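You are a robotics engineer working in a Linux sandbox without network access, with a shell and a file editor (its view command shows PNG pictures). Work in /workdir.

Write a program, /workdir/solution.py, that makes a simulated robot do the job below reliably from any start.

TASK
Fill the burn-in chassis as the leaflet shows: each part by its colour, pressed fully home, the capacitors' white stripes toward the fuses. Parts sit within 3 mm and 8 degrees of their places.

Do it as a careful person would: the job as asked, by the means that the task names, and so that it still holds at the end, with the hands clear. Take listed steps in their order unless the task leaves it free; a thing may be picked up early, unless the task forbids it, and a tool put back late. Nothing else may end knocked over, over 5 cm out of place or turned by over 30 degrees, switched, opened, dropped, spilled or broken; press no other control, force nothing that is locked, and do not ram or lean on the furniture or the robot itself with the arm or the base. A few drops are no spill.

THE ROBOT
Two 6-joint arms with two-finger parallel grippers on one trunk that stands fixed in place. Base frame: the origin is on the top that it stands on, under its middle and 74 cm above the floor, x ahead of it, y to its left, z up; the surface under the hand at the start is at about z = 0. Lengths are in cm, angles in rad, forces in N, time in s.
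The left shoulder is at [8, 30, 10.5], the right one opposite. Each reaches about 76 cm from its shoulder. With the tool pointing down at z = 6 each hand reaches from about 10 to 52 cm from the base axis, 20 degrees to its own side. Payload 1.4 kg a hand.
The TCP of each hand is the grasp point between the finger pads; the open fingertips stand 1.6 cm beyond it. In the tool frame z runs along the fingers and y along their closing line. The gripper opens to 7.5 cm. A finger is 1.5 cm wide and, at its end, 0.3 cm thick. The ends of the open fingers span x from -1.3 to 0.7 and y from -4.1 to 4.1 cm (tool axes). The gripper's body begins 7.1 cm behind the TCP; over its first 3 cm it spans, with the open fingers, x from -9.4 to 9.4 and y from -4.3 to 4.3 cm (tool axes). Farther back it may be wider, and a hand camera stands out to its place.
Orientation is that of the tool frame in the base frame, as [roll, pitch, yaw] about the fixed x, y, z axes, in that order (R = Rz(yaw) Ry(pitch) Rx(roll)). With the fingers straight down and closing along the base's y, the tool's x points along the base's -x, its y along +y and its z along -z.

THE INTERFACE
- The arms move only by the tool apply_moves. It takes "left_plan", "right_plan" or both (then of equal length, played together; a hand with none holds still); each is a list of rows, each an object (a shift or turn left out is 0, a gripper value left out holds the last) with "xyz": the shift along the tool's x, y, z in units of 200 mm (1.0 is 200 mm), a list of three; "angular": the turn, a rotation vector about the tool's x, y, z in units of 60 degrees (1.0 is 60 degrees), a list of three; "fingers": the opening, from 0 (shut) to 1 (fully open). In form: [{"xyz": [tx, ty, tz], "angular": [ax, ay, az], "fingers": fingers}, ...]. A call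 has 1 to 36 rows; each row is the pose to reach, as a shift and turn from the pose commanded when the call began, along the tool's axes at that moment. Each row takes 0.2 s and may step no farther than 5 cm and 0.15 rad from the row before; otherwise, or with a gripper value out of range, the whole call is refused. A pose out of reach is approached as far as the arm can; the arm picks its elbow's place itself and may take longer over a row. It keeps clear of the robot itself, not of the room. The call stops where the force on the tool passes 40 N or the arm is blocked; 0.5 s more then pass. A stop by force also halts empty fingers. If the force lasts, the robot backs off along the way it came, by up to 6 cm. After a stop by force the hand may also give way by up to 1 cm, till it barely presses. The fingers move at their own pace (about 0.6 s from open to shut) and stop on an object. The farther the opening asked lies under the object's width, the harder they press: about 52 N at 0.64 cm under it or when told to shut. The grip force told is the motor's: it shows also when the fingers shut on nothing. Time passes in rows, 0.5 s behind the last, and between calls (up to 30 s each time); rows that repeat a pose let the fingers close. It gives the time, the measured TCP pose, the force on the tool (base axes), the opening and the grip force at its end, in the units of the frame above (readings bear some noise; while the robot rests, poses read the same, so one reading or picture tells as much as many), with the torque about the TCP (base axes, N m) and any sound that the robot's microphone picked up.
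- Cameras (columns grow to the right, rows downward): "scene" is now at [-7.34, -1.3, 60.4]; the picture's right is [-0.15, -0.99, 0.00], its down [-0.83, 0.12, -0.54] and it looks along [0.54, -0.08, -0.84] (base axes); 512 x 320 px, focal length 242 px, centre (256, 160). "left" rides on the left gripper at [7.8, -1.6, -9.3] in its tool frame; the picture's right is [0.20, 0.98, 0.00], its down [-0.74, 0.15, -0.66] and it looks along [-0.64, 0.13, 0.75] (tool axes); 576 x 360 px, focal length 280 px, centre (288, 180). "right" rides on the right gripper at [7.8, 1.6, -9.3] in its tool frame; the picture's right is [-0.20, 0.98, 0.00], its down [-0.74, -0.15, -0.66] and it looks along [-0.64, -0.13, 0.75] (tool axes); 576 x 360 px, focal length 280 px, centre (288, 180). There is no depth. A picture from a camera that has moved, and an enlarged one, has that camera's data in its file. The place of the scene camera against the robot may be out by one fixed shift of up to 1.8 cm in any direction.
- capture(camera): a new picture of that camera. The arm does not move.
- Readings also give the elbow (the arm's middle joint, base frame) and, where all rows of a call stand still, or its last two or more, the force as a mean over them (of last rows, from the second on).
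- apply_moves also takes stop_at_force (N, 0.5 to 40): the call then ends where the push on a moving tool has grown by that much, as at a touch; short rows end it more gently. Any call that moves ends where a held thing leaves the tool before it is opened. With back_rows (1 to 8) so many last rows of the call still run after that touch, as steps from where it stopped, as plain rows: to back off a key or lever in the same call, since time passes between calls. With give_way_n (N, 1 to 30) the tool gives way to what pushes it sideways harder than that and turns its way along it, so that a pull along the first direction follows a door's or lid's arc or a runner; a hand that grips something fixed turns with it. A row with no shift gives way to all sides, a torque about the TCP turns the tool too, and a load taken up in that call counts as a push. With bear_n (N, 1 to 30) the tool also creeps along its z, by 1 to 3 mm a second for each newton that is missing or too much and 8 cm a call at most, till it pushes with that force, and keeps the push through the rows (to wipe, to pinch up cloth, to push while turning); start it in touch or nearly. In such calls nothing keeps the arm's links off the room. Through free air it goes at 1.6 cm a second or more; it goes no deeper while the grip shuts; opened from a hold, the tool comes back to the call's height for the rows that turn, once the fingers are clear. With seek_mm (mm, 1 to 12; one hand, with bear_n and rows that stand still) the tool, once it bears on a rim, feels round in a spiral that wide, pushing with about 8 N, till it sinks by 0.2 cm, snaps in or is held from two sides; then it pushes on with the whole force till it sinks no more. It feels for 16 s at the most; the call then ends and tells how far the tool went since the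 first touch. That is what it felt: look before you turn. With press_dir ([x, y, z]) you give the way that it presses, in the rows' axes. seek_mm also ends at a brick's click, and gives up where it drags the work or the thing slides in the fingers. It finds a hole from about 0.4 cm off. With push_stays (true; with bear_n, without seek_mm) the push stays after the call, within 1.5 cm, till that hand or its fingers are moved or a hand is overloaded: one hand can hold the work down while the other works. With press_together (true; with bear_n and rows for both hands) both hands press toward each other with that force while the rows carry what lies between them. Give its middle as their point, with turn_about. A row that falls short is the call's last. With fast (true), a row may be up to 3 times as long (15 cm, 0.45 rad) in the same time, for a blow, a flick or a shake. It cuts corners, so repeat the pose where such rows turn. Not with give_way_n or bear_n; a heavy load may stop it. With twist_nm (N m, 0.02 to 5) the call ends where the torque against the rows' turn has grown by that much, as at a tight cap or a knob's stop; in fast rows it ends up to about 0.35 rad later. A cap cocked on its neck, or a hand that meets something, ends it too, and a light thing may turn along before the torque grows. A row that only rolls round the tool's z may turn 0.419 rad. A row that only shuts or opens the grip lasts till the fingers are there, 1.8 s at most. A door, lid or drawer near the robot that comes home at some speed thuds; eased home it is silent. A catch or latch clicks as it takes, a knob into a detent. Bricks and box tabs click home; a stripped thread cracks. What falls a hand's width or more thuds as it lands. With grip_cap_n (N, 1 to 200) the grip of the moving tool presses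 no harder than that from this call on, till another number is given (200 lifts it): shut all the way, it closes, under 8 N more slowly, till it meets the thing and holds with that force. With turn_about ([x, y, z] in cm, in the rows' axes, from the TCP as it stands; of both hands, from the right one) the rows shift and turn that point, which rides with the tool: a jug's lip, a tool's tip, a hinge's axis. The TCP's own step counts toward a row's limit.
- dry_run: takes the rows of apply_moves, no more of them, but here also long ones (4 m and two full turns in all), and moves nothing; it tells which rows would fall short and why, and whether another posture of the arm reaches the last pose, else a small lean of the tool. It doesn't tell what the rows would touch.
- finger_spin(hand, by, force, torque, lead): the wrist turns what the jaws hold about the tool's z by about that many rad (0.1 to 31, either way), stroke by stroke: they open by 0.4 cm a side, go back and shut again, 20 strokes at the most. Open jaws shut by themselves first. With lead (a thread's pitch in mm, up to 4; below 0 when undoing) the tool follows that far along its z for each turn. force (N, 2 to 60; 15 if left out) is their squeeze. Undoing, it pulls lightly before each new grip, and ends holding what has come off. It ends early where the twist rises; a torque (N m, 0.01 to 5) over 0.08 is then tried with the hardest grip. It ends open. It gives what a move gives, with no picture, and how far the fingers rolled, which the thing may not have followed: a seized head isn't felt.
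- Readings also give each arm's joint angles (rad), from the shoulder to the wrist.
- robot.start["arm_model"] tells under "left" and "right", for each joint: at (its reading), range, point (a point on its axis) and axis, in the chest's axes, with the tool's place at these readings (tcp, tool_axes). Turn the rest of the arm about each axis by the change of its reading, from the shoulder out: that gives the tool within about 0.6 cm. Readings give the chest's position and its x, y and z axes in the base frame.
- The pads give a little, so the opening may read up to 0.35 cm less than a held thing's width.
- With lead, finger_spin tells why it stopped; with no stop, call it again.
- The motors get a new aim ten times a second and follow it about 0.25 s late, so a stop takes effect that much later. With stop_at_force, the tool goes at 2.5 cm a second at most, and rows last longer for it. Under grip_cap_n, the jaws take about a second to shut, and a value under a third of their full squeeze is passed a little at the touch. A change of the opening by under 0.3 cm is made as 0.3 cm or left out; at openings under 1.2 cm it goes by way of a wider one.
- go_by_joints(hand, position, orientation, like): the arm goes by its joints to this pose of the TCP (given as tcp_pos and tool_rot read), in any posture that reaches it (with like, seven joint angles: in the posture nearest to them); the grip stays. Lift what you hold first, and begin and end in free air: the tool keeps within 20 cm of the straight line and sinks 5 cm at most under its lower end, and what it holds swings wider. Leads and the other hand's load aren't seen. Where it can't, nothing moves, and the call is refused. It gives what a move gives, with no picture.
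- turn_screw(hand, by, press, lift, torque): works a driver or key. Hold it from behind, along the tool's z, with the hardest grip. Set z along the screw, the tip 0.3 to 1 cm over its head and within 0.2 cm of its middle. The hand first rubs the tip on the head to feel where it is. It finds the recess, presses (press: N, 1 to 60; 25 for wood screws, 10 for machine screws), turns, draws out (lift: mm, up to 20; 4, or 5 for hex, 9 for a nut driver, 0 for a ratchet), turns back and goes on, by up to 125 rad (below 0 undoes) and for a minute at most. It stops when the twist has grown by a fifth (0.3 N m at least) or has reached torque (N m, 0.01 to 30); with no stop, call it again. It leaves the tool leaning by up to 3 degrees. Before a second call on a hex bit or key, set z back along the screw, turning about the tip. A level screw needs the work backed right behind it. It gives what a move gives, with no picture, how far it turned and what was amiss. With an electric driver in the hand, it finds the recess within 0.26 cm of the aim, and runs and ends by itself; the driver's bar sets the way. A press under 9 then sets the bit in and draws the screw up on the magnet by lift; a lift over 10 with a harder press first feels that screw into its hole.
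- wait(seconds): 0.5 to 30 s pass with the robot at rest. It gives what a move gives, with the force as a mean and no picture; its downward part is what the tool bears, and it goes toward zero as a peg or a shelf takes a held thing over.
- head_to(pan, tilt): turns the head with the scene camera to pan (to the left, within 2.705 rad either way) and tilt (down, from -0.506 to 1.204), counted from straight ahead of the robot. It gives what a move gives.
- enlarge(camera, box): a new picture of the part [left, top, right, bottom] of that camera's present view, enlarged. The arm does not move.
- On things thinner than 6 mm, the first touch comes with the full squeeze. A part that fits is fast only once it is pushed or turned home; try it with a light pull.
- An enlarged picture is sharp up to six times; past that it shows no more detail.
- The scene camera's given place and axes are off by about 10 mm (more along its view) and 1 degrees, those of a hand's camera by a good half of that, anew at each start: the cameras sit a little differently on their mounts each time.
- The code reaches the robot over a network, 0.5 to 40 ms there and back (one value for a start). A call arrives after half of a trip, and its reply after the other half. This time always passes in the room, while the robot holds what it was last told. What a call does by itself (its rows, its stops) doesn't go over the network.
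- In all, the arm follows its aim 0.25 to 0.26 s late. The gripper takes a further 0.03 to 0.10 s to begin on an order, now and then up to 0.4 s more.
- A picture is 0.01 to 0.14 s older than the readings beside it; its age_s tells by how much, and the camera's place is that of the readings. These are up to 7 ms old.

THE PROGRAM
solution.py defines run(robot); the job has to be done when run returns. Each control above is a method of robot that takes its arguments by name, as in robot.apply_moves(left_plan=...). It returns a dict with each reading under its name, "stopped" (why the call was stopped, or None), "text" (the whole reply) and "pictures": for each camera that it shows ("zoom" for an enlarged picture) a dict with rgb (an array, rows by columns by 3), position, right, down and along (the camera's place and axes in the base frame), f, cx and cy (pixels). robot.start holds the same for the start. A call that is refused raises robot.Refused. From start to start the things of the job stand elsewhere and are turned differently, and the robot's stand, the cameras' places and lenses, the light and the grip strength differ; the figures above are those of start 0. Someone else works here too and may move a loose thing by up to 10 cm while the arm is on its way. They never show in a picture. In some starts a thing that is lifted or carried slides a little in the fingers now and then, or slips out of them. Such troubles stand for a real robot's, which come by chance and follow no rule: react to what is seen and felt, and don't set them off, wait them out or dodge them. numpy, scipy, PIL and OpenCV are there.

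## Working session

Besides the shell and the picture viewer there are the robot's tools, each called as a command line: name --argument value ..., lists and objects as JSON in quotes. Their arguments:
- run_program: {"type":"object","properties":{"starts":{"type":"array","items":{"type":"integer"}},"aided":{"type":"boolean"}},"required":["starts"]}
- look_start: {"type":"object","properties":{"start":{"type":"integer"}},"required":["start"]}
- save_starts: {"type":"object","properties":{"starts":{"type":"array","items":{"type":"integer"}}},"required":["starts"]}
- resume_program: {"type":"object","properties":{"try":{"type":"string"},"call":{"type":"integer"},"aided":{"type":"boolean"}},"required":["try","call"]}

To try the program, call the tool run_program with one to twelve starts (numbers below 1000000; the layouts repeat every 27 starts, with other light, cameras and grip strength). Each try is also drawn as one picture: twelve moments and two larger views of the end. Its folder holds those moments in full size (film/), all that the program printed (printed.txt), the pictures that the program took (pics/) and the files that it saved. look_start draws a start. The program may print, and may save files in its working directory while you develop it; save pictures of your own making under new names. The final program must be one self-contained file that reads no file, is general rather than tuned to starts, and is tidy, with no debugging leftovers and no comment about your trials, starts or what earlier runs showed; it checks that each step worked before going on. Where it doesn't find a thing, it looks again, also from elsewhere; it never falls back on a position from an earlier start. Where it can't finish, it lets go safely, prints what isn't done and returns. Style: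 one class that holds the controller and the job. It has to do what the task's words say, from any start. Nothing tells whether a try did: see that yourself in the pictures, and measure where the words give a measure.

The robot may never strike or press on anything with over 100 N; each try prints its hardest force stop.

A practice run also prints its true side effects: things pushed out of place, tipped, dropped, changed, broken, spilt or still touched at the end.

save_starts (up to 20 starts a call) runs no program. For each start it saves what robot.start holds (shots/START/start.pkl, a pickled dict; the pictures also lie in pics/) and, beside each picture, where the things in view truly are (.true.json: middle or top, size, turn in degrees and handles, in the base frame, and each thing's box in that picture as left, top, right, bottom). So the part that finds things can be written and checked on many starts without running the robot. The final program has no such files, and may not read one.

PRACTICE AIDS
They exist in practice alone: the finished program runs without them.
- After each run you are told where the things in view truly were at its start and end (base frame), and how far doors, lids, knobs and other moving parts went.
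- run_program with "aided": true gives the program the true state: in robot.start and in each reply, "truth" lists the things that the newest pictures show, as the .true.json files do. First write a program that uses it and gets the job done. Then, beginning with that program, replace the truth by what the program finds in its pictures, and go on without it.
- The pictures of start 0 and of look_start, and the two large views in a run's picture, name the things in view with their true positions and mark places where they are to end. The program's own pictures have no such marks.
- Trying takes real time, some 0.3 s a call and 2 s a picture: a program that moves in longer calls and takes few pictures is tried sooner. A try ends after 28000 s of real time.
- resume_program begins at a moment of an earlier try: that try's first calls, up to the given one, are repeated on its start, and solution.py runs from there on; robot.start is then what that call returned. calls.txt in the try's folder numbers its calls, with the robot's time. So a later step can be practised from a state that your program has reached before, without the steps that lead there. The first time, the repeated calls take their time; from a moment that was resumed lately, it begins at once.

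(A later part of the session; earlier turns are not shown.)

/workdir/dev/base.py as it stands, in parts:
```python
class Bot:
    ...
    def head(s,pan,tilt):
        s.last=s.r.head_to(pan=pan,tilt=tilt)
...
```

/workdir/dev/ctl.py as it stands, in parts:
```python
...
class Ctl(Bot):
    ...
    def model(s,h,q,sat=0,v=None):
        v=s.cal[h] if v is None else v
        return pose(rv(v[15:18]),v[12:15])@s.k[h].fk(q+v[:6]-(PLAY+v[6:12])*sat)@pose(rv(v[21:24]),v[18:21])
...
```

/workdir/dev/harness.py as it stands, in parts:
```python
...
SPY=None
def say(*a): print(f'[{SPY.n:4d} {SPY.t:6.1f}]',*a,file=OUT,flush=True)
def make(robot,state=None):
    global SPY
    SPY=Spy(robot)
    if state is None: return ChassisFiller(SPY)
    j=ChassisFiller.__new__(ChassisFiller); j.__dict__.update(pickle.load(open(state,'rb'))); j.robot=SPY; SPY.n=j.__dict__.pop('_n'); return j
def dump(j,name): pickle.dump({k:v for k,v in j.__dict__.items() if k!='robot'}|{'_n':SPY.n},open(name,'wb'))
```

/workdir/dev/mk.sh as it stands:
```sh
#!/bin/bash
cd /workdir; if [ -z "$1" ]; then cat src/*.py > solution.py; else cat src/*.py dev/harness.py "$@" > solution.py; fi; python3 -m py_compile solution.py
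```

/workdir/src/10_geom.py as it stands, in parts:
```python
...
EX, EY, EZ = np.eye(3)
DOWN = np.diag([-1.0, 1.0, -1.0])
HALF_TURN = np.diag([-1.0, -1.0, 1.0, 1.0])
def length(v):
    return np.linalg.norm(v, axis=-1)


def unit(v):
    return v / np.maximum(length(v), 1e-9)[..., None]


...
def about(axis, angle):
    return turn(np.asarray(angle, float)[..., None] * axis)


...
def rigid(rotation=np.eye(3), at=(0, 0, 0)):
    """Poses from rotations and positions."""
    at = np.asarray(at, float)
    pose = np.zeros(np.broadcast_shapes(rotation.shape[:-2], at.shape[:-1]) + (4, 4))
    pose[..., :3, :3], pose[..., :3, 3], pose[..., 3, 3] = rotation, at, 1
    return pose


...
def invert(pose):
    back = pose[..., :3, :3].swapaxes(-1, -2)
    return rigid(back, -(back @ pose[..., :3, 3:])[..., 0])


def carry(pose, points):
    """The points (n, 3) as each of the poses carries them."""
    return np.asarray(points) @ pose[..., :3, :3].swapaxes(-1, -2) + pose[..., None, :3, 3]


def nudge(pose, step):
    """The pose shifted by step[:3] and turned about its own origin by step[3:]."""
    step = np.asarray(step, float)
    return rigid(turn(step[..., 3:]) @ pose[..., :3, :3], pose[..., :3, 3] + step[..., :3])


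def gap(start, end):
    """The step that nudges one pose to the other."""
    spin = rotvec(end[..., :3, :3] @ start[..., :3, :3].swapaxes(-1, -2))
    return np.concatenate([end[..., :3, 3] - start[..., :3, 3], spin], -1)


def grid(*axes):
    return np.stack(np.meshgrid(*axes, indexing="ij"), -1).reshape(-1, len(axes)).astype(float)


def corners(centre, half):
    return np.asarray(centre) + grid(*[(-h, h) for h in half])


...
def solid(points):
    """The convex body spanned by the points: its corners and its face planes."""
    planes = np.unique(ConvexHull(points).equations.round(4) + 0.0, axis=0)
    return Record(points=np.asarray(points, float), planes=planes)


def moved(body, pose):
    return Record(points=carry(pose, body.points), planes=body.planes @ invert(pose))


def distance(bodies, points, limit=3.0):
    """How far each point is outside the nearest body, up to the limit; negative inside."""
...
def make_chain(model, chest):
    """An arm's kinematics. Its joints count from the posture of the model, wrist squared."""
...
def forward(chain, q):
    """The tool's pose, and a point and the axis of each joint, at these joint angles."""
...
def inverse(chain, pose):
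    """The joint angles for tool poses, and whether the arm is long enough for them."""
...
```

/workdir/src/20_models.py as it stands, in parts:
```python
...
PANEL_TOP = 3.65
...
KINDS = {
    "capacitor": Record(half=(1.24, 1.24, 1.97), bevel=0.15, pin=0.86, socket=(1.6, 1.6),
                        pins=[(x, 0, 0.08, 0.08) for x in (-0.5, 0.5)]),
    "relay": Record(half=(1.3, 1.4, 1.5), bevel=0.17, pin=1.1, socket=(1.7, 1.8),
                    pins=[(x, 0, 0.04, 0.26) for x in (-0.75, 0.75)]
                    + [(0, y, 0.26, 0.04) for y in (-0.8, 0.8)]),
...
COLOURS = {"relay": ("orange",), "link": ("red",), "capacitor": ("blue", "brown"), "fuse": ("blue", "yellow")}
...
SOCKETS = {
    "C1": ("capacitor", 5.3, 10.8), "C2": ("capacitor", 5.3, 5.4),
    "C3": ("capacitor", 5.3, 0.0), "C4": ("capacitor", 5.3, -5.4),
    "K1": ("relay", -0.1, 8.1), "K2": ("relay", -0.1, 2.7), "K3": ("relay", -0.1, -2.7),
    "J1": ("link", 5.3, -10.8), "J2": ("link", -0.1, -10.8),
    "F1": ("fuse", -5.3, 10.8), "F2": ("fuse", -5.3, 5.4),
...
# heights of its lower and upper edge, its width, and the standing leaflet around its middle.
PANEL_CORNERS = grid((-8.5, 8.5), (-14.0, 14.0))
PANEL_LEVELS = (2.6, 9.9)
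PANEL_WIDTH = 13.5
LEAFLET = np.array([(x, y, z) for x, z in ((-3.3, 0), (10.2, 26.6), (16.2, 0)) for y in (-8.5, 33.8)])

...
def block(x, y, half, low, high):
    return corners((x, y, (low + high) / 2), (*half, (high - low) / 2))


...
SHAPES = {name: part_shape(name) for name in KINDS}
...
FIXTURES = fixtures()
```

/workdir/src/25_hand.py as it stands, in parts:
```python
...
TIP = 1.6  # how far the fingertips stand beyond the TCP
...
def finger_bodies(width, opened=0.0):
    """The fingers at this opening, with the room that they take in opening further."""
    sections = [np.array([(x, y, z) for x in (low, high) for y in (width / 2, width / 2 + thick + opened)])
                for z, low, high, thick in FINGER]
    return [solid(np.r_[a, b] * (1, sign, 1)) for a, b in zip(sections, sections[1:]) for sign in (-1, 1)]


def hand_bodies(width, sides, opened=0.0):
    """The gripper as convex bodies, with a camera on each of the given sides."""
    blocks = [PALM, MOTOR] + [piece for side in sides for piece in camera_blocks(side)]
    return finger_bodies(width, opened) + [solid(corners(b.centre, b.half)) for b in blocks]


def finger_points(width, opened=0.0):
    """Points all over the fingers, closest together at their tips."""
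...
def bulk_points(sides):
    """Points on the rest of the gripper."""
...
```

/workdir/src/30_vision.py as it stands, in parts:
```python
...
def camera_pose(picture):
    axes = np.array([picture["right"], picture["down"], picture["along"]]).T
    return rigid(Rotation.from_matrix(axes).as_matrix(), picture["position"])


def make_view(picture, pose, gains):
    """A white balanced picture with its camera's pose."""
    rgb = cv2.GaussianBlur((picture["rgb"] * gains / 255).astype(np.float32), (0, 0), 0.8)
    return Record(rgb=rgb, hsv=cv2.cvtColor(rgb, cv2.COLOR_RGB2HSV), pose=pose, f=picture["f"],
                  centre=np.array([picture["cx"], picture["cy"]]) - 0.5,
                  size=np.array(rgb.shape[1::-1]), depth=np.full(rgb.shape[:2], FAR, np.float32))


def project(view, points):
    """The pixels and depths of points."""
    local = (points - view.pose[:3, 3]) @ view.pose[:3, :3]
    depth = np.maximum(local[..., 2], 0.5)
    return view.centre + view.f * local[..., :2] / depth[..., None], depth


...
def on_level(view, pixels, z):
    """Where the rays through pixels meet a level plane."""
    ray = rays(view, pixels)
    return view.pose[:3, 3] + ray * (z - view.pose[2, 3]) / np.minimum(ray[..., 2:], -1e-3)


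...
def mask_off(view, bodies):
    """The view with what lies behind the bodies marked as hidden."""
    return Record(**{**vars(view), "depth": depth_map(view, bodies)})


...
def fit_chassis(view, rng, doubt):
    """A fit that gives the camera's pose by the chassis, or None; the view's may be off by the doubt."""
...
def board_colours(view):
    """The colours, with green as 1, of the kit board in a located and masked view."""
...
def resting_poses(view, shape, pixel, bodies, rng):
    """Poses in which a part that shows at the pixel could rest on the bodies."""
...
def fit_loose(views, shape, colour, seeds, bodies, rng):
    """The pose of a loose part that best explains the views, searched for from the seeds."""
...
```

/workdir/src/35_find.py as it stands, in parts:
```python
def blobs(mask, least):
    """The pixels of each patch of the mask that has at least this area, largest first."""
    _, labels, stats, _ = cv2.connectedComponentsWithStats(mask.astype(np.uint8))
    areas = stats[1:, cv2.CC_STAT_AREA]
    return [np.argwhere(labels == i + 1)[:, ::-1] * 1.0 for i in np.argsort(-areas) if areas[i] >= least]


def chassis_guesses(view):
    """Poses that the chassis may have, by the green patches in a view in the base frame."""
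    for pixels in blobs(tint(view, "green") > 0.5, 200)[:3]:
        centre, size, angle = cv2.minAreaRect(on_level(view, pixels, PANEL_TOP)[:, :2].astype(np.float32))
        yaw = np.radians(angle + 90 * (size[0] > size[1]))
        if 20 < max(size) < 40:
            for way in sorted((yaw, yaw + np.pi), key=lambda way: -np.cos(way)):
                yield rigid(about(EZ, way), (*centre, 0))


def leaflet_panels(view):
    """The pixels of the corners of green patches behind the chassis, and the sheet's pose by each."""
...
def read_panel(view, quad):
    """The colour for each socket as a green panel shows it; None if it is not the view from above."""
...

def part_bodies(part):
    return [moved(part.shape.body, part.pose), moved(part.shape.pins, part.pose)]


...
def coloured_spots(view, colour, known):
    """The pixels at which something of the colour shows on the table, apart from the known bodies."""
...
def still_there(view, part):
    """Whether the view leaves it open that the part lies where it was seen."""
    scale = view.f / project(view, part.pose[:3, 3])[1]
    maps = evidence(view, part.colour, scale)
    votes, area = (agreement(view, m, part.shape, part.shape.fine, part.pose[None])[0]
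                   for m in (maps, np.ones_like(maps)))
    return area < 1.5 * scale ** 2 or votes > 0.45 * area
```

```bash
cd /workdir && sed -i 's/PANEL_CORNERS = grid((-8.5, 8.5), (-14.0, 14.0))/PANEL_CORNERS = grid((-8.1, 8.1), (-13.5, 13.5))/; s/PANEL_WIDTH = 13.5/PANEL_WIDTH = 12.9/; s/((-3.3, 0), (10.2, 26.6), (16.2, 0))/((-3.5, 0), (10.0, 26.6), (16.0, 0))/' src/20_models.py
cat >> src/25_hand.py <<'E'


# ---------------------------------------------------------------- the robot, in its base frame

LAG = np.array([6, 6, 16, 13, 12, 12]) / 1000  # how far friction keeps each joint behind its aim
PLAY = np.array([3.7, 1.4, 0.6, 1.8, 2.0, 4.0]) / 1000  # how far each link trails its motor
SCATTER = np.array([1.3, 2.8, 4.5, 2.5, 2.0, 4.0]) / 1000  # how far a small move of a joint may miss
STIFFNESS = np.array([80, 80, 80, 40, 10, 10]) * 100.0  # N cm a radian
LIMB = 4.5  # radius of the arm's links
OPEN = 7.5
TRUNK = block(-2, 0, (6, 5), 0, 65)
AISLE = block(30, 66, (40, 19), -10, 80)  # kept free beside the table's left edge
PARKING = {"left": rigid(about(EY, -0.35) @ DOWN, (30, 32, 20)),
           "right": rigid(about(EZ, -1.3) @ about(EY, -0.2) @ DOWN, (13, -54, 18))}


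def friction_lag(chain, q):
    """How far each joint stays behind its aim; the shoulder's friction grows with its load."""
    _, points, axes = forward(chain, q)
    elbow, wrist = (points[2:4] - points[1]) @ np.cross(axes[1], axes[0])
    return LAG + np.eye(6)[1] * 0.137e-3 * abs(1.2 * elbow + 2.5 * wrist + 6)


def limb_points(chain, q):
    """Points along the middle of the upper arm, the forearm and the wrist, five on each."""
    points = forward(chain, q)[1][..., 1:5, :]
    along = np.linspace(0, 1, 5)[:, None]
    return points[..., :-1, None, :] * (1 - along) + points[..., 1:, None, :] * along


def limb_body(line):
    ball = unit(np.r_[np.eye(3), -np.eye(3), corners((0, 0, 0), (1, 1, 1))]) * LIMB * 1.1
    return solid(np.r_[line[0] + ball, line[-1] + ball])
E
cat > src/50_ctl.py <<'E'


class ChassisFiller:
    """The controller of both arms and the job. A setback is raised as a RuntimeError."""

    def __init__(self, robot):
        self.robot = robot
        self.rng = np.random.default_rng(1)
        start = robot.start
        chest = rigid(np.array(start["chest axes"]).T, start["chest position"])
        self.head = Record(name="scene", pose=None, gains=np.ones(3), lens=start["pictures"]["scene"])
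        self.arms = []
        for name, side in (("left", -1), ("right", 1)):
            self.arms.append(Record(
                name=name, side=side, chain=make_chain(start["arm_model"][name], chest), gains=np.ones(3),
                lens=start["pictures"][name], sense=np.zeros(6), opening=OPEN, held=None, sightings=[]))
        self.read(start)
        for arm in self.arms:
            arm.mount = invert(forward(arm.chain, arm.q)[0]) @ camera_pose(arm.lens)
        self.stand = np.eye(4)
        self.errors = np.zeros(len(ERROR_SIZES))
        self.set_errors(self.errors)
        self.room = []  # what stands still, the parts in their sockets included
        self.loose = []
        self.wanted = {}
        self.placed = {}

    def other(self, arm):
        return self.arms[arm is self.arms[0]]

    # ------------------------------------------------------------ joint control

    def read(self, reply):
        """Take in the readings of a reply."""
        for arm in self.arms:
            spin = Rotation.from_euler("xyz", reply[arm.name + "_tool_rot"]).as_matrix()
            arm.q = inverse(arm.chain, rigid(spin, reply[arm.name + "_tcp_pos"]))[0]
            arm.angles = arm.q - PLAY * arm.sense
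            arm.width = reply[arm.name + "_width"]
            arm.force = np.array(reply[arm.name + "_wrist_force"])

    def anchor(self, arm):
        """Command the pose that the arm is in, so that later rows start from a known pose."""
        arm.aim = np.clip(arm.q, arm.chain.low + 0.01, arm.chain.high - 0.01)
        pose = forward(arm.chain, arm.aim)[0]
        self.read(self.robot.go_by_joints(
            hand=arm.name, position=pose[:3, 3].tolist(),
            orientation=Rotation.from_matrix(pose[:3, :3]).as_euler("xyz").tolist()))

    def play(self, arm, aims, opening=None, **options):
        """Send the joints through these aims; a move that is cut short is a setback."""
        path = [arm.aim]
        for aim in np.clip(aims, arm.chain.low + 0.005, arm.chain.high - 0.005):
            poses = forward(arm.chain, np.linspace(path[-1], aim, 9))[0]
            steps = gap(poses[:-1], poses[1:])
            rows = 8 * max(length(steps[:, :3]).max() / 4.6, length(steps[:, 3:]).max() / 0.14)
            path += list(np.linspace(path[-1], aim, int(rows) + 2)[1:])
        for first in range(0, len(path) - 1, 36):
            aims = np.array(path[first:first + 37])
            poses = forward(arm.chain, aims)[0]
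            plan = [{"xyz": (step[:3] / 20).tolist(), "angular": (step[3:] * 3 / np.pi).tolist()}
                    for step in gap(np.eye(4), invert(poses[0]) @ poses[1:])]
            if opening is not None:
                arm.opening = min(opening, OPEN)
                plan[0]["fingers"] = arm.opening / OPEN
            reply = self.robot.apply_moves(**{arm.name + "_plan": plan}, **options)
            self.read(reply)
            arm.aim = aims[-1]
            if reply["stopped"] or "out of reach" in reply["text"] or "would meet" in reply["text"]:
                self.anchor(arm)
                raise RuntimeError(reply["stopped"] or "the arm fell short")

    def drive(self, arm, path, opening=None, push=0.0):
        """Take the links along a path of angles, each aim leading by what friction holds back."""
        aims, aim, reached = [], arm.aim, arm.angles
        for angles in path:
            moving = abs(angles - reached) > 0.001
            arm.sense = np.where(moving, np.sign(angles - reached), arm.sense)
            reached = np.where(moving, angles, reached)
            aim = np.where(moving, angles + arm.sense * (friction_lag(arm.chain, angles) + PLAY), aim)
            aims.append(aim)
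        self.play(arm, aims + [aim + push], opening)

    def set_fingers(self, arm, opening):
        self.play(arm, [arm.aim], opening)

    def tool(self, arm, angles=None):
        """The tool's pose in the world, now or at the given angles."""
        angles = arm.angles if angles is None else angles
        return arm.base @ forward(arm.chain, angles + arm.offsets)[0] @ arm.tip

    def solve(self, arm, poses):
        """The angles for tool poses in the world, and how far these are from a limit."""
        angles, reachable = inverse(arm.chain, invert(arm.base) @ poses @ invert(arm.tip))
        angles = angles - arm.offsets
        margins = np.minimum(angles - arm.chain.low, arm.chain.high - angles) - (0, 0, 0, 0, 0.25, 0)
        return angles, np.where(reachable, margins.min(-1), -1.0)

    def glide(self, arm, goal, step=1.0):
        """Take the tool straight to a pose, so many cm a row."""
        start = self.tool(arm)
        way = gap(start, goal)
        count = int(max(length(way[:3]), length(way[3:]) * 12) / step) + 1
        angles, margins = self.solve(arm, nudge(start, np.arange(1, count + 1)[:, None] / count * way))
        if margins[-1] < -0.05:
            raise RuntimeError("the pose is out of reach")
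        self.drive(arm, angles)

    def best_step(self, arm, grip, goal, tolerance):
        """The step of the joints that most surely takes what rides at the grip to the goal.

        Each joint that moves adds its scatter, so a small step is left to the finest joints.
        """
        pose = self.tool(arm) @ grip
        rates = gap(pose, self.tool(arm, arm.angles + 1e-4 * np.eye(6)) @ grip).T * 1e4 / tolerance[:, None]
        error = gap(pose, goal) / tolerance
        choices = grid(*[(0, 1)] * 6)
        steps = np.linalg.pinv(rates * choices[:, None], 1e-6) @ error
        misses = length(steps @ rates.T - error) ** 2 + choices @ (length(rates.T) * SCATTER) ** 2
        ends = arm.angles + steps
        allowed = (((ends > arm.chain.low + 0.02) & (ends < arm.chain.high - 0.02)) | (choices == 0)).all(1)
        return steps[np.argmin(misses + 1e6 * ~(allowed & (abs(steps).max(1) < 0.3)))]

    def steer(self, arm, goal, tolerance, tries=2):
        """Bring the tool to a nearby pose, within the tolerance of each coordinate if it can."""
        for _ in range(tries):
            if length(gap(self.tool(arm), goal) / tolerance) < 1.5:
                break
            step = self.best_step(arm, np.eye(4), goal, tolerance)
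            if step.any():
                self.drive(arm, np.linspace(arm.angles, arm.angles + step, 3)[1:])

    # ------------------------------------------------------------ routes

    def hand(self, arm):
        """The bodies of the gripper and of what it holds, where they are now."""
        bodies = hand_bodies(arm.width, [arm.side]) + (part_bodies(arm.held) if arm.held else [])
        return [moved(body, self.tool(arm)) for body in bodies]

    def limbs(self, arm):
        lines = limb_points(arm.chain, arm.angles + arm.offsets)
        return [limb_body(carry(arm.base, line)) for line in lines]

    def loose_bodies(self, without=None):
        return [body for part in self.loose if part is not without for body in part_bodies(part)]

    def obstacles(self, arm):
        other = self.other(arm)
        robot = [moved(solid(points), arm.base) for points in (TRUNK, AISLE)]
        return self.room + self.loose_bodies() + robot + self.hand(other) + self.limbs(other)

    def headroom(self, arm, angles, bodies, width=OPEN):
        """How far the arm, with what it holds, is from the bodies at each of these angles."""
        points = [finger_points(width), bulk_points([arm.side])]
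        points += [body.points for body in part_bodies(arm.held)] if arm.held else []
        hand = distance(bodies, carry(self.tool(arm, angles), np.concatenate(points)), 6.0).min(-1)
        limbs = limb_points(arm.chain, angles + arm.offsets)[:, 1:].reshape(len(angles), -1, 3)
        return np.minimum(hand, distance(bodies, carry(arm.base, limbs), 6.0 + LIMB).min(-1) - LIMB)

    def route(self, arm, goal, width):
        """Angles to pass through, so that the arm gets to the goal clear of everything."""
        bodies, start, up = self.obstacles(arm), arm.angles, -np.eye(6)[1]
        routes = [[start + a * up, goal + b * up] for a, b in product((0, 0.12, 0.25, 0.45), repeat=2)]
        routes += [[start + 0.15 * up, (start + goal) / 2 + 0.3 * up + detour, goal + 0.15 * up]
                   for detour in self.rng.normal(size=(30, 6)) * (0.25, 0.25, 0.3, 0.4, 0.3, 0.3)]
        routes = [np.clip([start, *vias, goal], arm.chain.low + 0.02, arm.chain.high - 0.02) for vias in routes]
        best, least = None, np.inf
        for vias in sorted(routes, key=lambda vias: (abs(np.diff(vias, axis=0)) @ (3, 3, 2, 1, 1, 1)).sum()):
            angles = np.concatenate([np.linspace(a, b, int(abs(b - a) @ (30, 30, 20, 12, 10, 6) / 1.5) + 2)
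                                     for a, b in zip(vias, vias[1:])])
            room = self.headroom(arm, angles, bodies, width)
            poses = self.tool(arm, angles)
            gone = np.cumsum(np.r_[0, length(gap(poses[:-1], poses[1:]) * (1, 1, 1, 8, 8, 8))])
            needed = np.minimum(room[0] + 0.2 * gone, room[-1] + 0.2 * (gone[-1] - gone)).clip(max=2.8)
            if (needed - room).max() < least:
                best, least = vias, (needed - room).max()
            if least < 0.3:
                break
        if least > 2:
            raise RuntimeError("there is no clear way")
        return best[1:]

    def travel(self, arm, goal, opening=None):
        """Take the arm to these angles through free air."""
        vias = self.route(arm, goal, max(arm.width, opening or 0))
        self.drive(arm, np.repeat(vias, 2, axis=0)[:-1], opening)

    def park(self, arm):
        goal = inverse(arm.chain, PARKING[arm.name])[0]
        if abs(goal - arm.angles).max() > 0.05:
            self.travel(arm, goal)
E
cat > src/55_cal.py <<'E'

    # ------------------------------------------------------------ cameras and calibration

    def camera(self, eye):
        return eye.pose if eye is self.head else self.tool(eye) @ eye.mount

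    def look(self, eye, target=None, zoom=1.0):
        """A view from the head or a hand, enlarged around the target if there is one."""
        if target is None:
            return make_view(self.robot.capture(camera=eye.name)["pictures"][eye.name], self.camera(eye), eye.gains)
        size = np.array(eye.lens["rgb"].shape[1::-1])
        local = carry(invert(self.camera(eye)), [target])[0]
        pixel = (eye.lens["cx"], eye.lens["cy"]) + eye.lens["f"] * local[:2] / max(local[2], 1)
        corner = np.clip(pixel - size / zoom / 2, 0, size - size / zoom)
        reply = self.robot.enlarge(camera=eye.name, box=np.r_[corner, corner + size / zoom].tolist())
        return make_view(reply["pictures"]["zoom"], self.camera(eye), eye.gains)

    def arm_bodies(self):
        return [body for arm in self.arms for body in self.hand(arm) + self.limbs(arm)]

    def screens(self, eye):
        """The robot's bodies that can hide things from this camera."""
        if eye is self.head:
            return self.arm_bodies()
        own = finger_bodies(eye.width) + (part_bodies(eye.held) if eye.held else [])
        other = self.other(eye)
        return [moved(body, self.tool(eye)) for body in own] + self.hand(other) + self.limbs(other)

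    def sights(self, arm, target, near, far, room):
        """Angles at which the hand's camera looks at the target, with so much room around the arm."""
        back = unit(self.rng.normal(size=(900, 3)) * (0.5, 0.5, 0.2) + EZ)
        right = unit(np.cross(back, self.rng.normal(size=back.shape)))
        cameras = rigid(np.stack([right, np.cross(right, back), -back], -1),
                        target + back * self.rng.uniform(near, far, (len(back), 1)))
        angles, margins = self.solve(arm, cameras @ invert(arm.mount))
        angles = angles[(margins > 0.1) & unfolded(arm.chain, angles)][:150]
        return angles[self.headroom(arm, angles, self.obstacles(arm)) > room] if len(angles) else angles

    def set_errors(self, errors):
        """Apply errors of the robot's stand and of each arm's joints, base and tool to the model."""
        errors = errors * ERROR_SIZES
        for arm, (offsets, base, tip) in zip(self.arms, errors[6:].reshape(2, 3, 6)):
            arm.offsets, arm.tip = offsets, nudge(np.eye(4), tip)
            arm.base = nudge(np.eye(4), errors[:6]) @ self.stand @ nudge(np.eye(4), base)

    def learn(self, arm, camera):
        """Refit the model of the arms, given that this hand's camera is now at this pose."""
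        def misses(errors):
            self.set_errors(errors)
            found = [errors]
            for arm in self.arms:
                if arm.sightings:
                    angles, poses = map(np.array, zip(*arm.sightings))
                    miss = gap(poses, self.tool(arm, angles)) / (0.06, 0.06, 0.06, 0.004, 0.004, 0.004)
                    found.append((miss / (1 + (miss / 3) ** 2) ** 0.25).ravel())
            return np.concatenate(found)

        arm.sightings = [(angles, pose) for angles, pose in arm.sightings if length(angles - arm.angles) > 0.1]
        arm.sightings.append((arm.angles, camera @ invert(arm.mount)))
        self.errors = least_squares(misses, self.errors, max_nfev=12).x
        self.set_errors(self.errors)

    def find_mount(self, arm):
        """Find where the camera sits on the hand, by the fingertips open and shut."""
        for x, y in ((15, 17), (12, 12), (19, 22), (22, 12)):
            pose = rigid(about(EZ, arm.side) @ DOWN, (x, -y * arm.side, 11))
            self.travel(arm, inverse(arm.chain, pose)[0])
            views, widths = [], []
            for opening in (0, OPEN):
                self.play(arm, [arm.aim] * 6, opening)
                views.append(self.look(arm, carry(self.tool(arm), [APEX])[0], 2.2))
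                widths.append(arm.width)
            mount = fit_mount(views, widths[1], arm.mount)
            if mount is not None:
                arm.mount = mount
                return
        raise RuntimeError(f"the {arm.name} camera does not show the fingertips")

    def calibrate(self, arm):
        """Look at the chassis from many postures, to learn where the arm truly is."""
        colours = []
        for _ in range(14):
            known = len(arm.sightings)
            if known == 7:
                arm.gains = BOARD_COLOUR / np.median(np.concatenate(colours), 0)
                return
            target = np.array([0, -3 * arm.side, PANEL_TOP]) + self.rng.normal(size=3) * (1.5, 2, 0)
            sights = self.sights(arm, target, 19, 34, 5.5 if known < 2 else 3.5)
            if not len(sights):
                continue
            novelty = [length((sights - angles) * (2, 1.5, 1.5, 1, 1, 0.6)) for angles, _ in arm.sightings]
            merit = (np.min(novelty, 0) if known else 0) - 0.15 * length(sights - arm.angles)
            self.travel(arm, sights[np.argmax(merit)])
            view = mask_off(self.look(arm), self.screens(arm))
            fit = fit_chassis(view, self.rng, 2.0 if known < 2 else 0.8)
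            if fit:
                view.pose = fit.camera
                self.learn(arm, fit.camera)
                colours.append(board_colours(mask_off(view, self.room + self.screens(arm))))
        raise RuntimeError(f"the {arm.name} camera does not show the chassis")

    # ------------------------------------------------------------ finding things

    def turn_head(self, pan, tilt):
        """Turn the head; gives its view in the base frame."""
        self.read(self.robot.head_to(pan=float(pan), tilt=float(tilt)))
        picture = self.robot.capture(camera="scene")["pictures"]["scene"]
        self.head.pose = camera_pose(picture)
        return make_view(picture, self.head.pose, self.head.gains)

    def find_chassis(self):
        """Find the chassis, turn the head to it and set the world frame on it."""
        for pan, tilt in product((-0.25, 0.35, -0.85), (0.95, 0.65)):
            for guess in chassis_guesses(self.turn_head(pan, tilt)):
                ahead = guess[:3, 3] - self.head.pose[:3, 3]
                whole = self.turn_head(np.arctan2(ahead[1], ahead[0]), np.arctan2(-ahead[2], length(ahead[:2])))
                view = self.look(self.head, guess[:3, 3] + PANEL_TOP * EZ, 3.5)
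                ways = [Record(**{**vars(view), "pose": flip @ invert(guess) @ view.pose})
                        for flip in (np.eye(4), HALF_TURN)]
                fits = [fit for fit in (fit_chassis(way, self.rng, 1.0) for way in ways) if fit]
                if fits:
                    self.head.pose = whole.pose = max(fits, key=lambda fit: fit.matched).camera
                    chassis = view.pose @ invert(self.head.pose)
                    yaw = np.arctan2(chassis[1, 0], chassis[0, 0])
                    self.stand = invert(rigid(about(EZ, yaw), chassis[:3, 3] * (1, 1, 0)))
                    self.set_errors(self.errors)
                    self.room = list(FIXTURES)
                    colours = board_colours(mask_off(whole, FIXTURES + self.arm_bodies()))
                    self.head.gains = BOARD_COLOUR / np.median(colours, 0)
                    return
        raise RuntimeError("the chassis was not found")

    def read_leaflet(self):
        """Find the leaflet and read from it which colour goes into each socket."""
        for y, zoom in product((-15, 5, -35, 25), (3, 2)):
            for _, sheet in leaflet_panels(self.look(self.head, (20, y, 6), zoom)):
                view = self.look(self.head, sheet[:3, 3] + np.mean(PANEL_LEVELS) * EZ, 6)
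                for quad, sheet in leaflet_panels(view):
                    self.wanted = read_panel(view, quad) or {}
                    if self.wanted:
                        self.room.append(solid(carry(sheet, LEAFLET)))
                        return
        raise RuntimeError("the leaflet could not be read")

    def spare(self, name, colour):
        """How many parts of a kind and colour are still to be found."""
        needed = sum((SOCKETS[socket][0], wanted) == (name, colour)
                     for socket, wanted in self.wanted.items() if socket not in self.placed)
        return needed - sum((part.shape.name, part.colour) == (name, colour) for part in self.loose)

    def supports(self, place, without=None):
        """The bodies near a place on which a part could rest."""
        return [body for body in self.room + self.loose_bodies(without) if distance([body], place[None], 6)[0] < 6]

    def collect(self, eye, view):
        """Bring the list of loose parts up to date with a view."""
        screens = self.screens(eye)
        self.loose = [part for part in self.loose
                      if still_there(mask_off(view, self.room + screens + self.loose_bodies(part)), part)]
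        for colour in dict.fromkeys(colour for choices in COLOURS.values() for colour in choices):
            tried = np.zeros((0, 2))
            while True:
                known = self.room[len(FIXTURES):] + screens + self.loose_bodies()
                names = [name for name in KINDS if self.spare(name, colour) > 0]
                spots = [spot for spot in coloured_spots(view, colour, known) if (length(tried - spot) > 6).all()]
                if not (spots and names):
                    break
                tried = np.r_[tried, spots[:1]]
                self.identify(eye, on_level(view, spots[0], 2.0), names, colour)

    def identify(self, eye, place, names, colour):
        """Look closely at a coloured spot; if it is a part of one of these kinds, list it."""
        view = self.look(eye, place, 6 if eye is self.head else 2.2)
        view = mask_off(view, self.room + self.loose_bodies() + self.screens(eye))
        bodies = self.supports(place)
        parts = []
        for shape in (SHAPES[name] for name in names):
            seeds = resting_poses(view, shape, project(view, place)[0], bodies, self.rng)
            fit = fit_loose([view], shape, colour, seeds, bodies, self.rng)[0]
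            parts.append(Record(shape=shape, colour=colour, pose=fit.pose, score=fit.score, views=[view], misses=0))
        part = max(parts, key=lambda part: part.score)
        if part.score > 0.3:
            self.loose.append(part)

    def survey(self):
        """With the arms out of the way, look over the whole table with the head."""
        for arm in self.arms:
            self.park(arm)
        for x, y in ((6, 0), (4, 27), (4, -27), (-18, 22), (-18, -22)):
            self.collect(self.head, self.look(self.head, (x, y, 0), 2))
E
python3 - <<'E'
p='/workdir/src/35_find.py'; s=open(p).read()
s=s.replace('''            for way in sorted((yaw, yaw + np.pi), key=lambda way: -np.cos(way)):
                yield rigid(about(EZ, way), (*centre, 0))
''','''            yield rigid(about(EZ, yaw), (*centre, 0))
''').replace('"""Poses that the chassis may have, by','"""Poses that the chassis may have, but for a half turn, by')
s=s.replace('''def part_bodies''','''def fit_mount(views, width, mount):
    """The hand camera's pose on the tool, by its views of the shut and the open fingers; or None."""
    tips = [(0, APEX), (1, APEX + (width / 2 + 0.16) * EY), (1, APEX - (width / 2 + 0.16) * EY)]
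    views = [Record(**{**vars(view), "pose": mount}) for view in views]
    greys = [view.rgb[..., 0] for view in views]
    up = unit(np.diff(project(views[0], np.array([APEX - EY, APEX + EY]))[0], axis=0)[0]) @ [[0, -1], [1, 0]]
    seen = []
    for i, tip in tips:
        dark = (np.percentile(greys[i], 3) + np.median(greys[i][:100])) / 2
        patches = blobs((greys[i] < dark) & (greys[1 - i] > greys[i] * 1.5), 150)
        pixels = np.concatenate([np.zeros((0, 2))] + patches)
        pixels = pixels[length(pixels - project(views[i], tip)[0]) < 80]
        if not len(pixels):
            return None
        seen.append(pixels[pixels @ up > (pixels @ up).max() - 3].mean(0) + up * 1.5)

    def misses(step):
        views[0].pose = views[1].pose = nudge(mount, step)
        pixels = [project(views[i], tip)[0] for i, tip in tips]
        return np.r_[np.ravel(np.subtract(pixels, seen)), step / (0.6, 0.6, 0.6, 0.01, 0.01, 0.01)]

    fit = least_squares(misses, np.zeros(6))
    return nudge(mount, fit.x) if length(fit.fun) < 5 else None


def part_bodies''')
open(p,'w').write(s)
p='/workdir/src/25_hand.py'; s=open(p).read()
s=s.replace('''PALM = ''','''APEX = np.array([0.7, 0, TIP])  # the corner of the shut fingertips that the hand's camera sees
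PALM = ''')
s=s.replace('''LIMB = 4.5''','''# How far the stand, and each arm's joints, base and tool, may be from where they are told to be.
ERROR_SIZES = np.r_[1.5, 1.5, 0.2, 0.003, 0.003, 0.02,
                    np.tile(np.repeat([0.03, 0.03, 0.4, 0.015, 0.15, 0.01], 3), 2)]
LIMB = 4.5''')
s=s.replace('''def limb_points''','''def unfolded(chain, q):
    """Whether the wrist and the hand stay well in front of the shoulder."""
    pose, points, axes = forward(chain, q)
    out = np.cross(axes[..., 1, :], axes[..., 0, :])
    ends = np.stack([points[..., 3, :], points[..., 4, :], pose[..., :3, 3]])
    return (np.sum((ends - points[..., 0, :]) * out, -1).T > (5, 9, 15)).all(-1).T


def limb_points''')
open(p,'w').write(s)
E
cat > dev/r1.py <<'E'
def run(robot):
    j=make(robot); D=[]
    try:
        for arm in j.arms: j.anchor(arm)
        for arm in j.arms: j.park(arm)
        say('parked'); j.find_chassis(); say('chassis',invert(j.stand)[:2,3],j.stand[1,0],j.head.gains)
        j.read_leaflet(); say(j.wanted,j.room[-1].points[:2].ravel())
        j.survey(); T=SPY.truth
        for p in j.loose: say(p.colour,p.shape.name,p.pose[:3,3],p.pose[:3,2],'%.2f'%p.score)
        learn=j.learn
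        def spy(arm,cam):
            say('  obs',arm.name,arm.angles,gap(j.tool(arm),cam@invert(arm.mount))*[1,1,1,57,57,57]); learn(arm,cam)
        j.learn=spy
        for arm in j.arms:
            m=arm.mount; j.find_mount(arm); say('mount',gap(m,arm.mount)); j.calibrate(arm); say('gains',arm.gains); j.park(arm)
        del j.learn
        say('errors',j.errors); dump(j,'state.pkl')
        arm=j.arms[1]; P=rigid(about(EZ,.5)@DOWN,(-3,-5,9)); j.travel(arm,j.solve(arm,P)[0]); rng=np.random.default_rng(0)
        def meas(tag,**k):
            f=fit_chassis(mask_off(j.look(arm),j.screens(arm)),rng,.3); D.append(dict(tag=tag,q=arm.q,aim=arm.aim,sense=arm.sense,cam=f and f.camera,**k))
        meas('start')
        for i in range(24):
            step=rng.normal(size=6)*[.006,.008,.012,.015,.015,.04]*(rng.random(6)<.5)-.2*(arm.angles-j.solve(arm,P)[0])*(i%4==0); goal=arm.angles+step
            j.drive(arm,np.linspace(arm.angles,goal,3)[1:]); meas('move',goal=goal,step=step)
            if i%2: j.play(arm,[arm.q]*2); meas('relax')
            else: j.read(j.robot.wait(seconds=.9)); meas('wait')
        say('done')
    except Exception: say(traceback.format_exc())
    pickle.dump(D,open('d.pkl','wb'))
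E
dev/mk.sh dev/r1.py
```

```text
(no output)
```

run_program --starts '[0,16]' --aided true

```text
start 0: the program ran to its end; ended at 83 s after 62 calls; force stops 0; side effects: none; picture: runs/021_start0/film.png
truly, at the start (base frame, cm): blue plug-in capacitor middle [41.9, 12.6, 2.1], turned 155.0 degrees; brown plug-in capacitor middle [42.6, 25.7, 2.1], turned 135.0 degrees; brown plug-in capacitor middle [43.1, -26.2, 2.1], turned 7.0 degrees; blue plug-in capacitor middle [43.0, -36.1, 2.1], turned 147.0 degrees; orange plug-in relay middle [38.5, 13.0, 3.6], turned -90.0 degrees; orange plug-in relay middle [51.0, 20.1, 2.1], turned -89.0 degrees; orange plug-in relay middle [38.5, -25.0, 3.6], turned -90.0 degrees; red shorting link middle [53.5, -37.7, 1.2], turned 73.0 degrees; red shorting link middle [30.5, -31.5, 3.1], turned -90.0 degrees; yellow blade fuse middle [30.5, -25.0, 3.1], turned -90.0 degrees; blue blade fuse middle [32.0, 9.8, 2.0], turned -179.0 degrees; yellow blade fuse middle [31.3, 26.7, 1.3], turned -123.0 degrees; blue blade fuse middle [26.9, 21.0, 1.3], turned 152.0 degrees; burn-in chassis middle [37.5, -6.0, 2.5], turned -90.0 degrees; burn-in kit board middle [36.5, -6.0, 1.3], turned -90.0 degrees; burn-in leaflet middle [63.5, -13.0, 13.3], turned -90.0 degrees
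truly, at the end (base frame, cm): blue plug-in capacitor middle [41.9, 12.6, 2.1], turned 155.0 degrees; brown plug-in capacitor middle [42.6, 25.7, 2.1], turned 135.0 degrees; brown plug-in capacitor middle [43.1, -26.2, 2.1], turned 7.0 degrees; blue plug-in capacitor middle [43.0, -36.1, 2.1], turned 147.0 degrees; orange plug-in relay middle [38.5, 13.0, 3.6], turned -90.0 degrees; orange plug-in relay middle [51.0, 20.1, 2.1], turned -89.0 degrees; orange plug-in relay middle [38.5, -25.0, 3.6], turned -90.0 degrees; red shorting link middle [53.5, -37.7, 1.2], turned 73.0 degrees; yellow blade fuse middle [30.5, -25.0, 3.1], turned -90.0 degrees; blue blade fuse middle [32.0, 9.8, 2.0], turned -179.0 degrees; yellow blade fuse middle [31.3, 26.7, 1.3], turned -123.0 degrees; blue blade fuse middle [26.9, 21.0, 1.3], turned 152.0 degrees; burn-in chassis middle [37.5, -6.0, 2.5], turned -90.0 degrees; burn-in kit board middle [36.5, -6.0, 1.3], turned -90.0 degrees; burn-in leaflet middle [63.5, -13.0, 13.3], turned -90.0 degrees

start 16: the program ran to its end; ended at 102 s after 75 calls; force stops 0; side effects: none; picture: runs/021_start16/film.png
truly, at the start (base frame, cm): blue plug-in capacitor middle [45.9, -5.0, 2.0], turned 90.0 degrees; brown plug-in capacitor middle [45.8, 4.0, 2.0], turned -108.0 degrees; brown plug-in capacitor middle [41.5, -40.0, 4.2], turned 0.0 degrees; blue plug-in capacitor middle [38.9, -55.7, 2.1], turned 73.0 degrees; orange plug-in relay middle [30.4, 0.2, 2.6], turned -78.0 degrees; orange plug-in relay middle [37.0, 13.5, 2.1], turned 158.0 degrees; orange plug-in relay middle [44.7, -23.8, 2.1], turned 11.0 degrees; red shorting link middle [38.3, -46.4, 1.4], turned -5.0 degrees; red shorting link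 middle [25.5, -46.5, 3.1], turned -90.0 degrees; yellow blade fuse middle [25.5, -40.0, 3.1], turned -90.0 degrees; blue blade fuse middle [25.7, -5.3, 3.1], turned 98.0 degrees; yellow blade fuse middle [25.5, 4.5, 3.1], turned -90.0 degrees; blue blade fuse middle [16.6, -1.0, 1.3], turned -163.0 degrees
truly, at the end (base frame, cm): blue plug-in capacitor middle [45.9, -5.0, 2.0], turned 90.0 degrees; brown plug-in capacitor middle [45.8, 4.0, 2.0], turned -108.0 degrees; brown plug-in capacitor middle [41.5, -40.0, 4.2], turned 0.0 degrees; blue plug-in capacitor middle [38.9, -55.7, 2.1], turned 73.0 degrees; orange plug-in relay middle [30.4, 0.2, 2.6], turned -78.0 degrees; orange plug-in relay middle [37.0, 13.5, 2.1], turned 158.0 degrees; orange plug-in relay middle [44.7, -23.8, 2.1], turned 11.0 degrees; red shorting link middle [38.3, -46.4, 1.4], turned -5.0 degrees; red shorting link middle [25.5, -46.5, 3.1], turned -90.0 degrees; yellow blade fuse middle [25.5, -40.0, 3.1], turned -90.0 degrees; blue blade fuse middle [25.7, -5.3, 3.1], turned 98.0 degrees; yellow blade fuse middle [25.5, 4.5, 3.1], turned -90.0 degrees; blue blade fuse middle [16.6, -1.0, 1.3], turned -163.0 degrees; burn-in chassis middle [32.5, -21.0, 2.5], turned -90.0 degrees; burn-in kit board middle [31.5, -21.0, 1.3], turned -90.0 degrees; burn-in leaflet middle [58.5, -28.0, 13.3], turned -90.0 degrees
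```

```bash
cd /workdir && cat runs/021_start0/out.txt; tail -n 42 runs/021_start16/out.txt
```

```text
[   4    7.5] parked
[   9    9.7] chassis [36.64 -7.21] 0.004200340010624496 [0.94 1.   1.05]
[  11    9.7] {'K1': 'orange', 'K2': 'orange', 'K3': 'orange', 'J1': 'red', 'J2': 'red', 'C1': 'blue', 'C2': 'brown', 'C3': 'brown', 'C4': 'blue', 'F1': 'yellow', 'F2': 'blue', 'F3': 'yellow', 'F4': 'blue'} [ 15.95 -27.99   0.    16.02  14.31   0.  ]
[  31    9.7] orange relay [  0.96 -18.92   4.31] [-0.02 -0.   -1.  ] 1.10
[  31    9.7] orange relay [ 1.12 19.01  4.09] [-0.02 -0.   -1.  ] 1.01
[  31    9.7] orange relay [13.24 26.18  2.  ] [ 1.    0.01 -0.02] 0.99
[  31    9.7] red link [ -6.87 -25.52   3.84] [-0.01  0.01 -1.  ] 0.85
[  31    9.7] red link [ 17.   -32.02   0.89] [-0.9   0.28  0.34] 0.62
[  31    9.7] blue fuse [-10.31  27.5    1.51] [-0.46 -0.86 -0.22] 1.33
[  31    9.7] blue fuse [  5.58 -29.98   2.45] [ 0.14  0.16 -0.98] 1.16
[  31    9.7] blue capacitor [-5.63 15.26  2.83] [-0.78  0.01  0.62] 0.44
[  31    9.7] blue capacitor [ 4.   18.75  2.94] [-0.54 -0.83  0.16] 0.59
[  31    9.7] brown capacitor [  5.24 -20.01   2.73] [-0.5   0.69  0.53] 0.43
[  31    9.7] yellow fuse [-6.76 32.89  1.55] [ 0.84 -0.55 -0.  ] 1.59
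[  31    9.7] yellow fuse [ -6.92 -18.99   3.74] [-0.02  0.01 -1.  ] 1.08
[  31    9.7] brown capacitor [ 4.68 31.31  2.41] [0.69 0.72 0.03] 0.60
[  36   21.3] mount [-0.74 -0.23  0.8   0.   -0.   -0.  ]
[  38   24.7]   obs left [-0.74 -0.52  0.52 -0.45  0.37 -0.77] [-0.91 -0.14 -0.52  2.45  3.1   2.05]
[  40   31.3]   obs left [-1.09  0.06 -0.28  0.04 -0.57  1.86] [ 0.34 -0.11 -0.19 -0.46  0.48 -0.69]
[  42   34.2]   obs left [-1.19 -0.5   0.75 -0.79 -0.81  1.43] [ 0.38 -0.44 -0.13  1.45  0.44  0.26]
[  44   42.0]   obs left [-0.95 -0.77  1.49 -2.05  0.13 -1.74] [-0.14  0.6   0.22 -0.98  2.56 -0.79]
[  46   46.2]   obs left [-0.59  0.39 -0.48  0.03  0.58 -1.  ] [ 0.67 -0.11  0.13 -0.44 -0.04 -0.32]
[  48   52.0]   obs left [-0.4  -0.2   0.14 -0.08  0.34  1.47] [ 0.27  0.33 -0.1   0.1   0.04 -0.12]
[  50   55.3]   obs left [-0.85 -0.14  0.29 -0.66 -0.02  1.93] [-0.22 -0.24  0.    0.04  0.26 -0.51]
[  50   55.3] gains [0.91 1.   1.07]
[  56   70.6] mount [-0.03 -0.01 -0.02  0.   -0.   -0.  ]
[  58   73.0]   obs right [ 0.76 -0.39  0.48 -0.19  0.23 -0.14] [-1.58 -0.27 -0.07  1.89 -0.4  -0.14]
[  60   78.5]   obs right [-0.13 -0.98  1.11 -0.51 -1.06  1.01] [-0.51 -0.72  0.7  -0.47 -1.89 -0.81]
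[  61   82.2]   !! apply_moves None ["right hand out of reach, approached as far as the arm can: row 14 (row 14: the arm would meet the robot's body; short by 0.9 cm and 0.122 rad)"]
[  62   82.9] Traceback (most recent call last):
  File "solution.py", line 1326, in run
    m=arm.mount; j.find_mount(arm); say('mount',gap(m,arm.mount)); j.calibrate(arm); say('gains',arm.gains); j.park(arm)
                                                                   ~~~~~~~~~~~^^^^^
  File "solution.py", line 1191, in calibrate
    self.travel(arm, sights[np.argmax(merit)])
    ~~~~~~~~~~~^^^^^^^^^^^^^^^^^^^^^^^^^^^^^^^
  File "solution.py", line 1093, in travel
    self.drive(arm, np.repeat(vias, 2, axis=0)[:-1], opening)
    ~~~~~~~~~~^^^^^^^^^^^^^^^^^^^^^^^^^^^^^^^^^^^^^^^^^^^^^^^
  File "solution.py", line 989, in drive
    self.play(arm, aims + [aim + push], opening)
    ~~~~~~~~~^^^^^^^^^^^^^^^^^^^^^^^^^^^^^^^^^^^
  File "solution.py", line 978, in play
    raise RuntimeError(reply["stopped"] or "the arm fell short")
RuntimeError: the arm fell short

[  34    9.8] red link [  5.71 -25.97   1.6 ] [0.08 1.   0.01] 1.05
[  34    9.8] blue fuse [13.78 16.23  2.51] [ 0.35 -0.93 -0.09] 1.20
[  34    9.8] blue fuse [-6.91 15.73  3.52] [ 0.    0.06 -1.  ] 0.90
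[  34    9.8] blue capacitor [-16.91  20.62   2.77] [-0.19  0.04  0.98] 0.56
[  34    9.8] blue capacitor [  6.95 -34.71   2.05] [-0.95  0.3  -0.02] 0.91
[  34    9.8] brown capacitor [14.3  25.16  1.88] [-0.94  0.35  0.01] 0.83
[  34    9.8] yellow fuse [-7.34 25.55  3.94] [-0.01  0.   -1.  ] 1.09
[  34    9.8] yellow fuse [ -7.08 -18.93   3.65] [-0.01 -0.01 -1.  ] 1.02
[  34    9.8] red link [ -7.16 -25.3    3.93] [ 0.02 -0.01 -1.  ] 0.75
[  34    9.8] brown capacitor [  9.14 -19.01   4.61] [-0.    0.03 -1.  ] 0.69
[  39   22.6] mount [-0.22 -0.58  0.32  0.01 -0.    0.  ]
[  41   25.6]   obs left [-0.9   0.09 -0.17 -0.22  0.35 -0.64] [ 0.94 -1.06 -0.04 -0.42 -3.77  0.3 ]
[  43   31.4]   obs left [-1.01  0.43 -0.73  0.02 -0.07  1.91] [-0.2  -0.32 -0.14  0.77  0.47 -0.63]
[  45   34.4]   obs left [-1.27 -0.34  0.77 -1.06 -0.66  1.65] [-0.13  0.71 -0.15 -0.25 -0.55 -0.16]
[  47   36.9]   obs left [-1.04 -0.09 -0.01 -0.35 -0.27  1.88] [ 0.1   0.33 -0.21 -1.    0.14  0.05]
[  49   43.8]   obs left [-0.74 -0.23  0.74 -1.34  0.86 -1.21] [-0.14  0.22  0.41  0.33  0.3   0.03]
[  51   46.8]   obs left [-1.11 -0.13  0.34 -0.86  0.1  -1.62] [-0.61 -0.04 -0.45 -0.56 -1.57  0.01]
[  53   49.4]   obs left [-1.11  0.4  -0.74  0.03  0.13 -1.69] [-0.02  0.13 -0.05 -0.4   0.11 -0.05]
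[  53   49.4] gains [0.97 1.   1.01]
[  64   71.0] mount [ 0.28  0.24 -0.46  0.   -0.    0.  ]
[  66   75.0]   obs right [ 1.25 -0.33  0.42  0.05 -0.05  1.88] [ 1.05 -0.17 -0.13 -1.91 -0.77 -0.68]
[  68   82.4]   obs right [ 2.1  -0.95  0.8  -0.02  0.82 -0.76] [-0.06 -0.19 -0.39 -0.43  0.34  0.35]
[  71   93.4]   obs right [ 0.05 -0.58  0.93 -0.04 -1.16  2.51] [-0.11  0.1  -0.4   0.79  0.42  0.24]
[  73   97.4]   obs right [ 1.1  -1.36  1.23 -0.62 -0.46  2.93] [-0.18 -0.01  0.1   0.12 -0.38 -0.26]
[  74  101.1]   !! apply_moves None ["right hand out of reach, approached as far as the arm can: row 15 (row 15: the arm would meet the robot's body; short by 0.6 cm and 0.07 rad)"]
[  75  101.9] Traceback (most recent call last):
  File "solution.py", line 1326, in run
    m=arm.mount; j.find_mount(arm); say('mount',gap(m,arm.mount)); j.calibrate(arm); say('gains',arm.gains); j.park(arm)
                                                                   ~~~~~~~~~~~^^^^^
  File "solution.py", line 1191, in calibrate
    self.travel(arm, sights[np.argmax(merit)])
    ~~~~~~~~~~~^^^^^^^^^^^^^^^^^^^^^^^^^^^^^^^
  File "solution.py", line 1093, in travel
    self.drive(arm, np.repeat(vias, 2, axis=0)[:-1], opening)
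    ~~~~~~~~~~^^^^^^^^^^^^^^^^^^^^^^^^^^^^^^^^^^^^^^^^^^^^^^^
  File "solution.py", line 989, in drive
    self.play(arm, aims + [aim + push], opening)
    ~~~~~~~~~^^^^^^^^^^^^^^^^^^^^^^^^^^^^^^^^^^^
  File "solution.py", line 978, in play
    raise RuntimeError(reply["stopped"] or "the arm fell short")
RuntimeError: the arm fell short
```

```bash
cd /workdir && cat >> dev/harness.py <<'E'
def guard(j,f):
    try: f()
    except Exception: say(traceback.format_exc()[-900:])
    dump(j,'end.pkl')
E
cat > dev/r2.py <<'E'
def run(robot):
    j=make(robot); D=[]; V=[]
    def f():
        for arm in j.arms: j.anchor(arm)
        for arm in j.arms: j.park(arm)
        j.find_chassis(); j.read_leaflet(); say(''.join(c[0:2] for c in j.wanted.values()),j.room[-1].points[:2].ravel())
        T=j.robot.capture(camera='scene')['truth']; dump(j,'pre.pkl')
        org=[t for t in T if 'chassis' in t['name']][0]['centre']; org[2]=0
        def raw(target,zoom):
            j.look(j.head,target,zoom); return SPY.last['pictures']['zoom']
        tiles=[raw((x,y,0),2) for x,y in ((6,0),(4,27),(4,-27),(-18,22),(-18,-22))]
        T=[t|dict(c=np.subtract(t['centre'],org)) for t in T if 'burn' not in t['name']]
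        pickle.dump(dict(T=T,tiles=tiles,zooms=[raw(t['c'],6) for t in T]),open('views.pkl','wb'))
        rng=np.random.default_rng(int(T[0]['centre'][0]*100))
        for i in range(40):
            arm=j.arms[i%2]; c=arm.chain
            while True:
                q=rng.uniform(c.low+.05,c.high-.05); q[0]=rng.uniform(-.2,1.7)*arm.side; q[4]*=.8
                if 3<forward(c,q)[0][2,3]<30 and length(forward(c,q)[0][:2,3]-c.points[0][:2])<45: break
            aims=np.linspace(arm.aim,q,37); P=forward(c,aims)[0]
            plan=[{"xyz":(s[:3]/20).tolist(),"angular":(s[3:]*3/np.pi).tolist()} for s in gap(np.eye(4),invert(P[0])@P[1:])]
            try: D.append((arm.name,aims[1:],robot.dry_run(**{arm.name+'_plan':plan})['text']))
            except Exception as e: D.append((arm.name,aims[1:],'REF '+str(e)))
    guard(j,f); pickle.dump(D,open('d.pkl','wb'))
E
dev/mk.sh dev/r2.py
```

```text
(no output)
```

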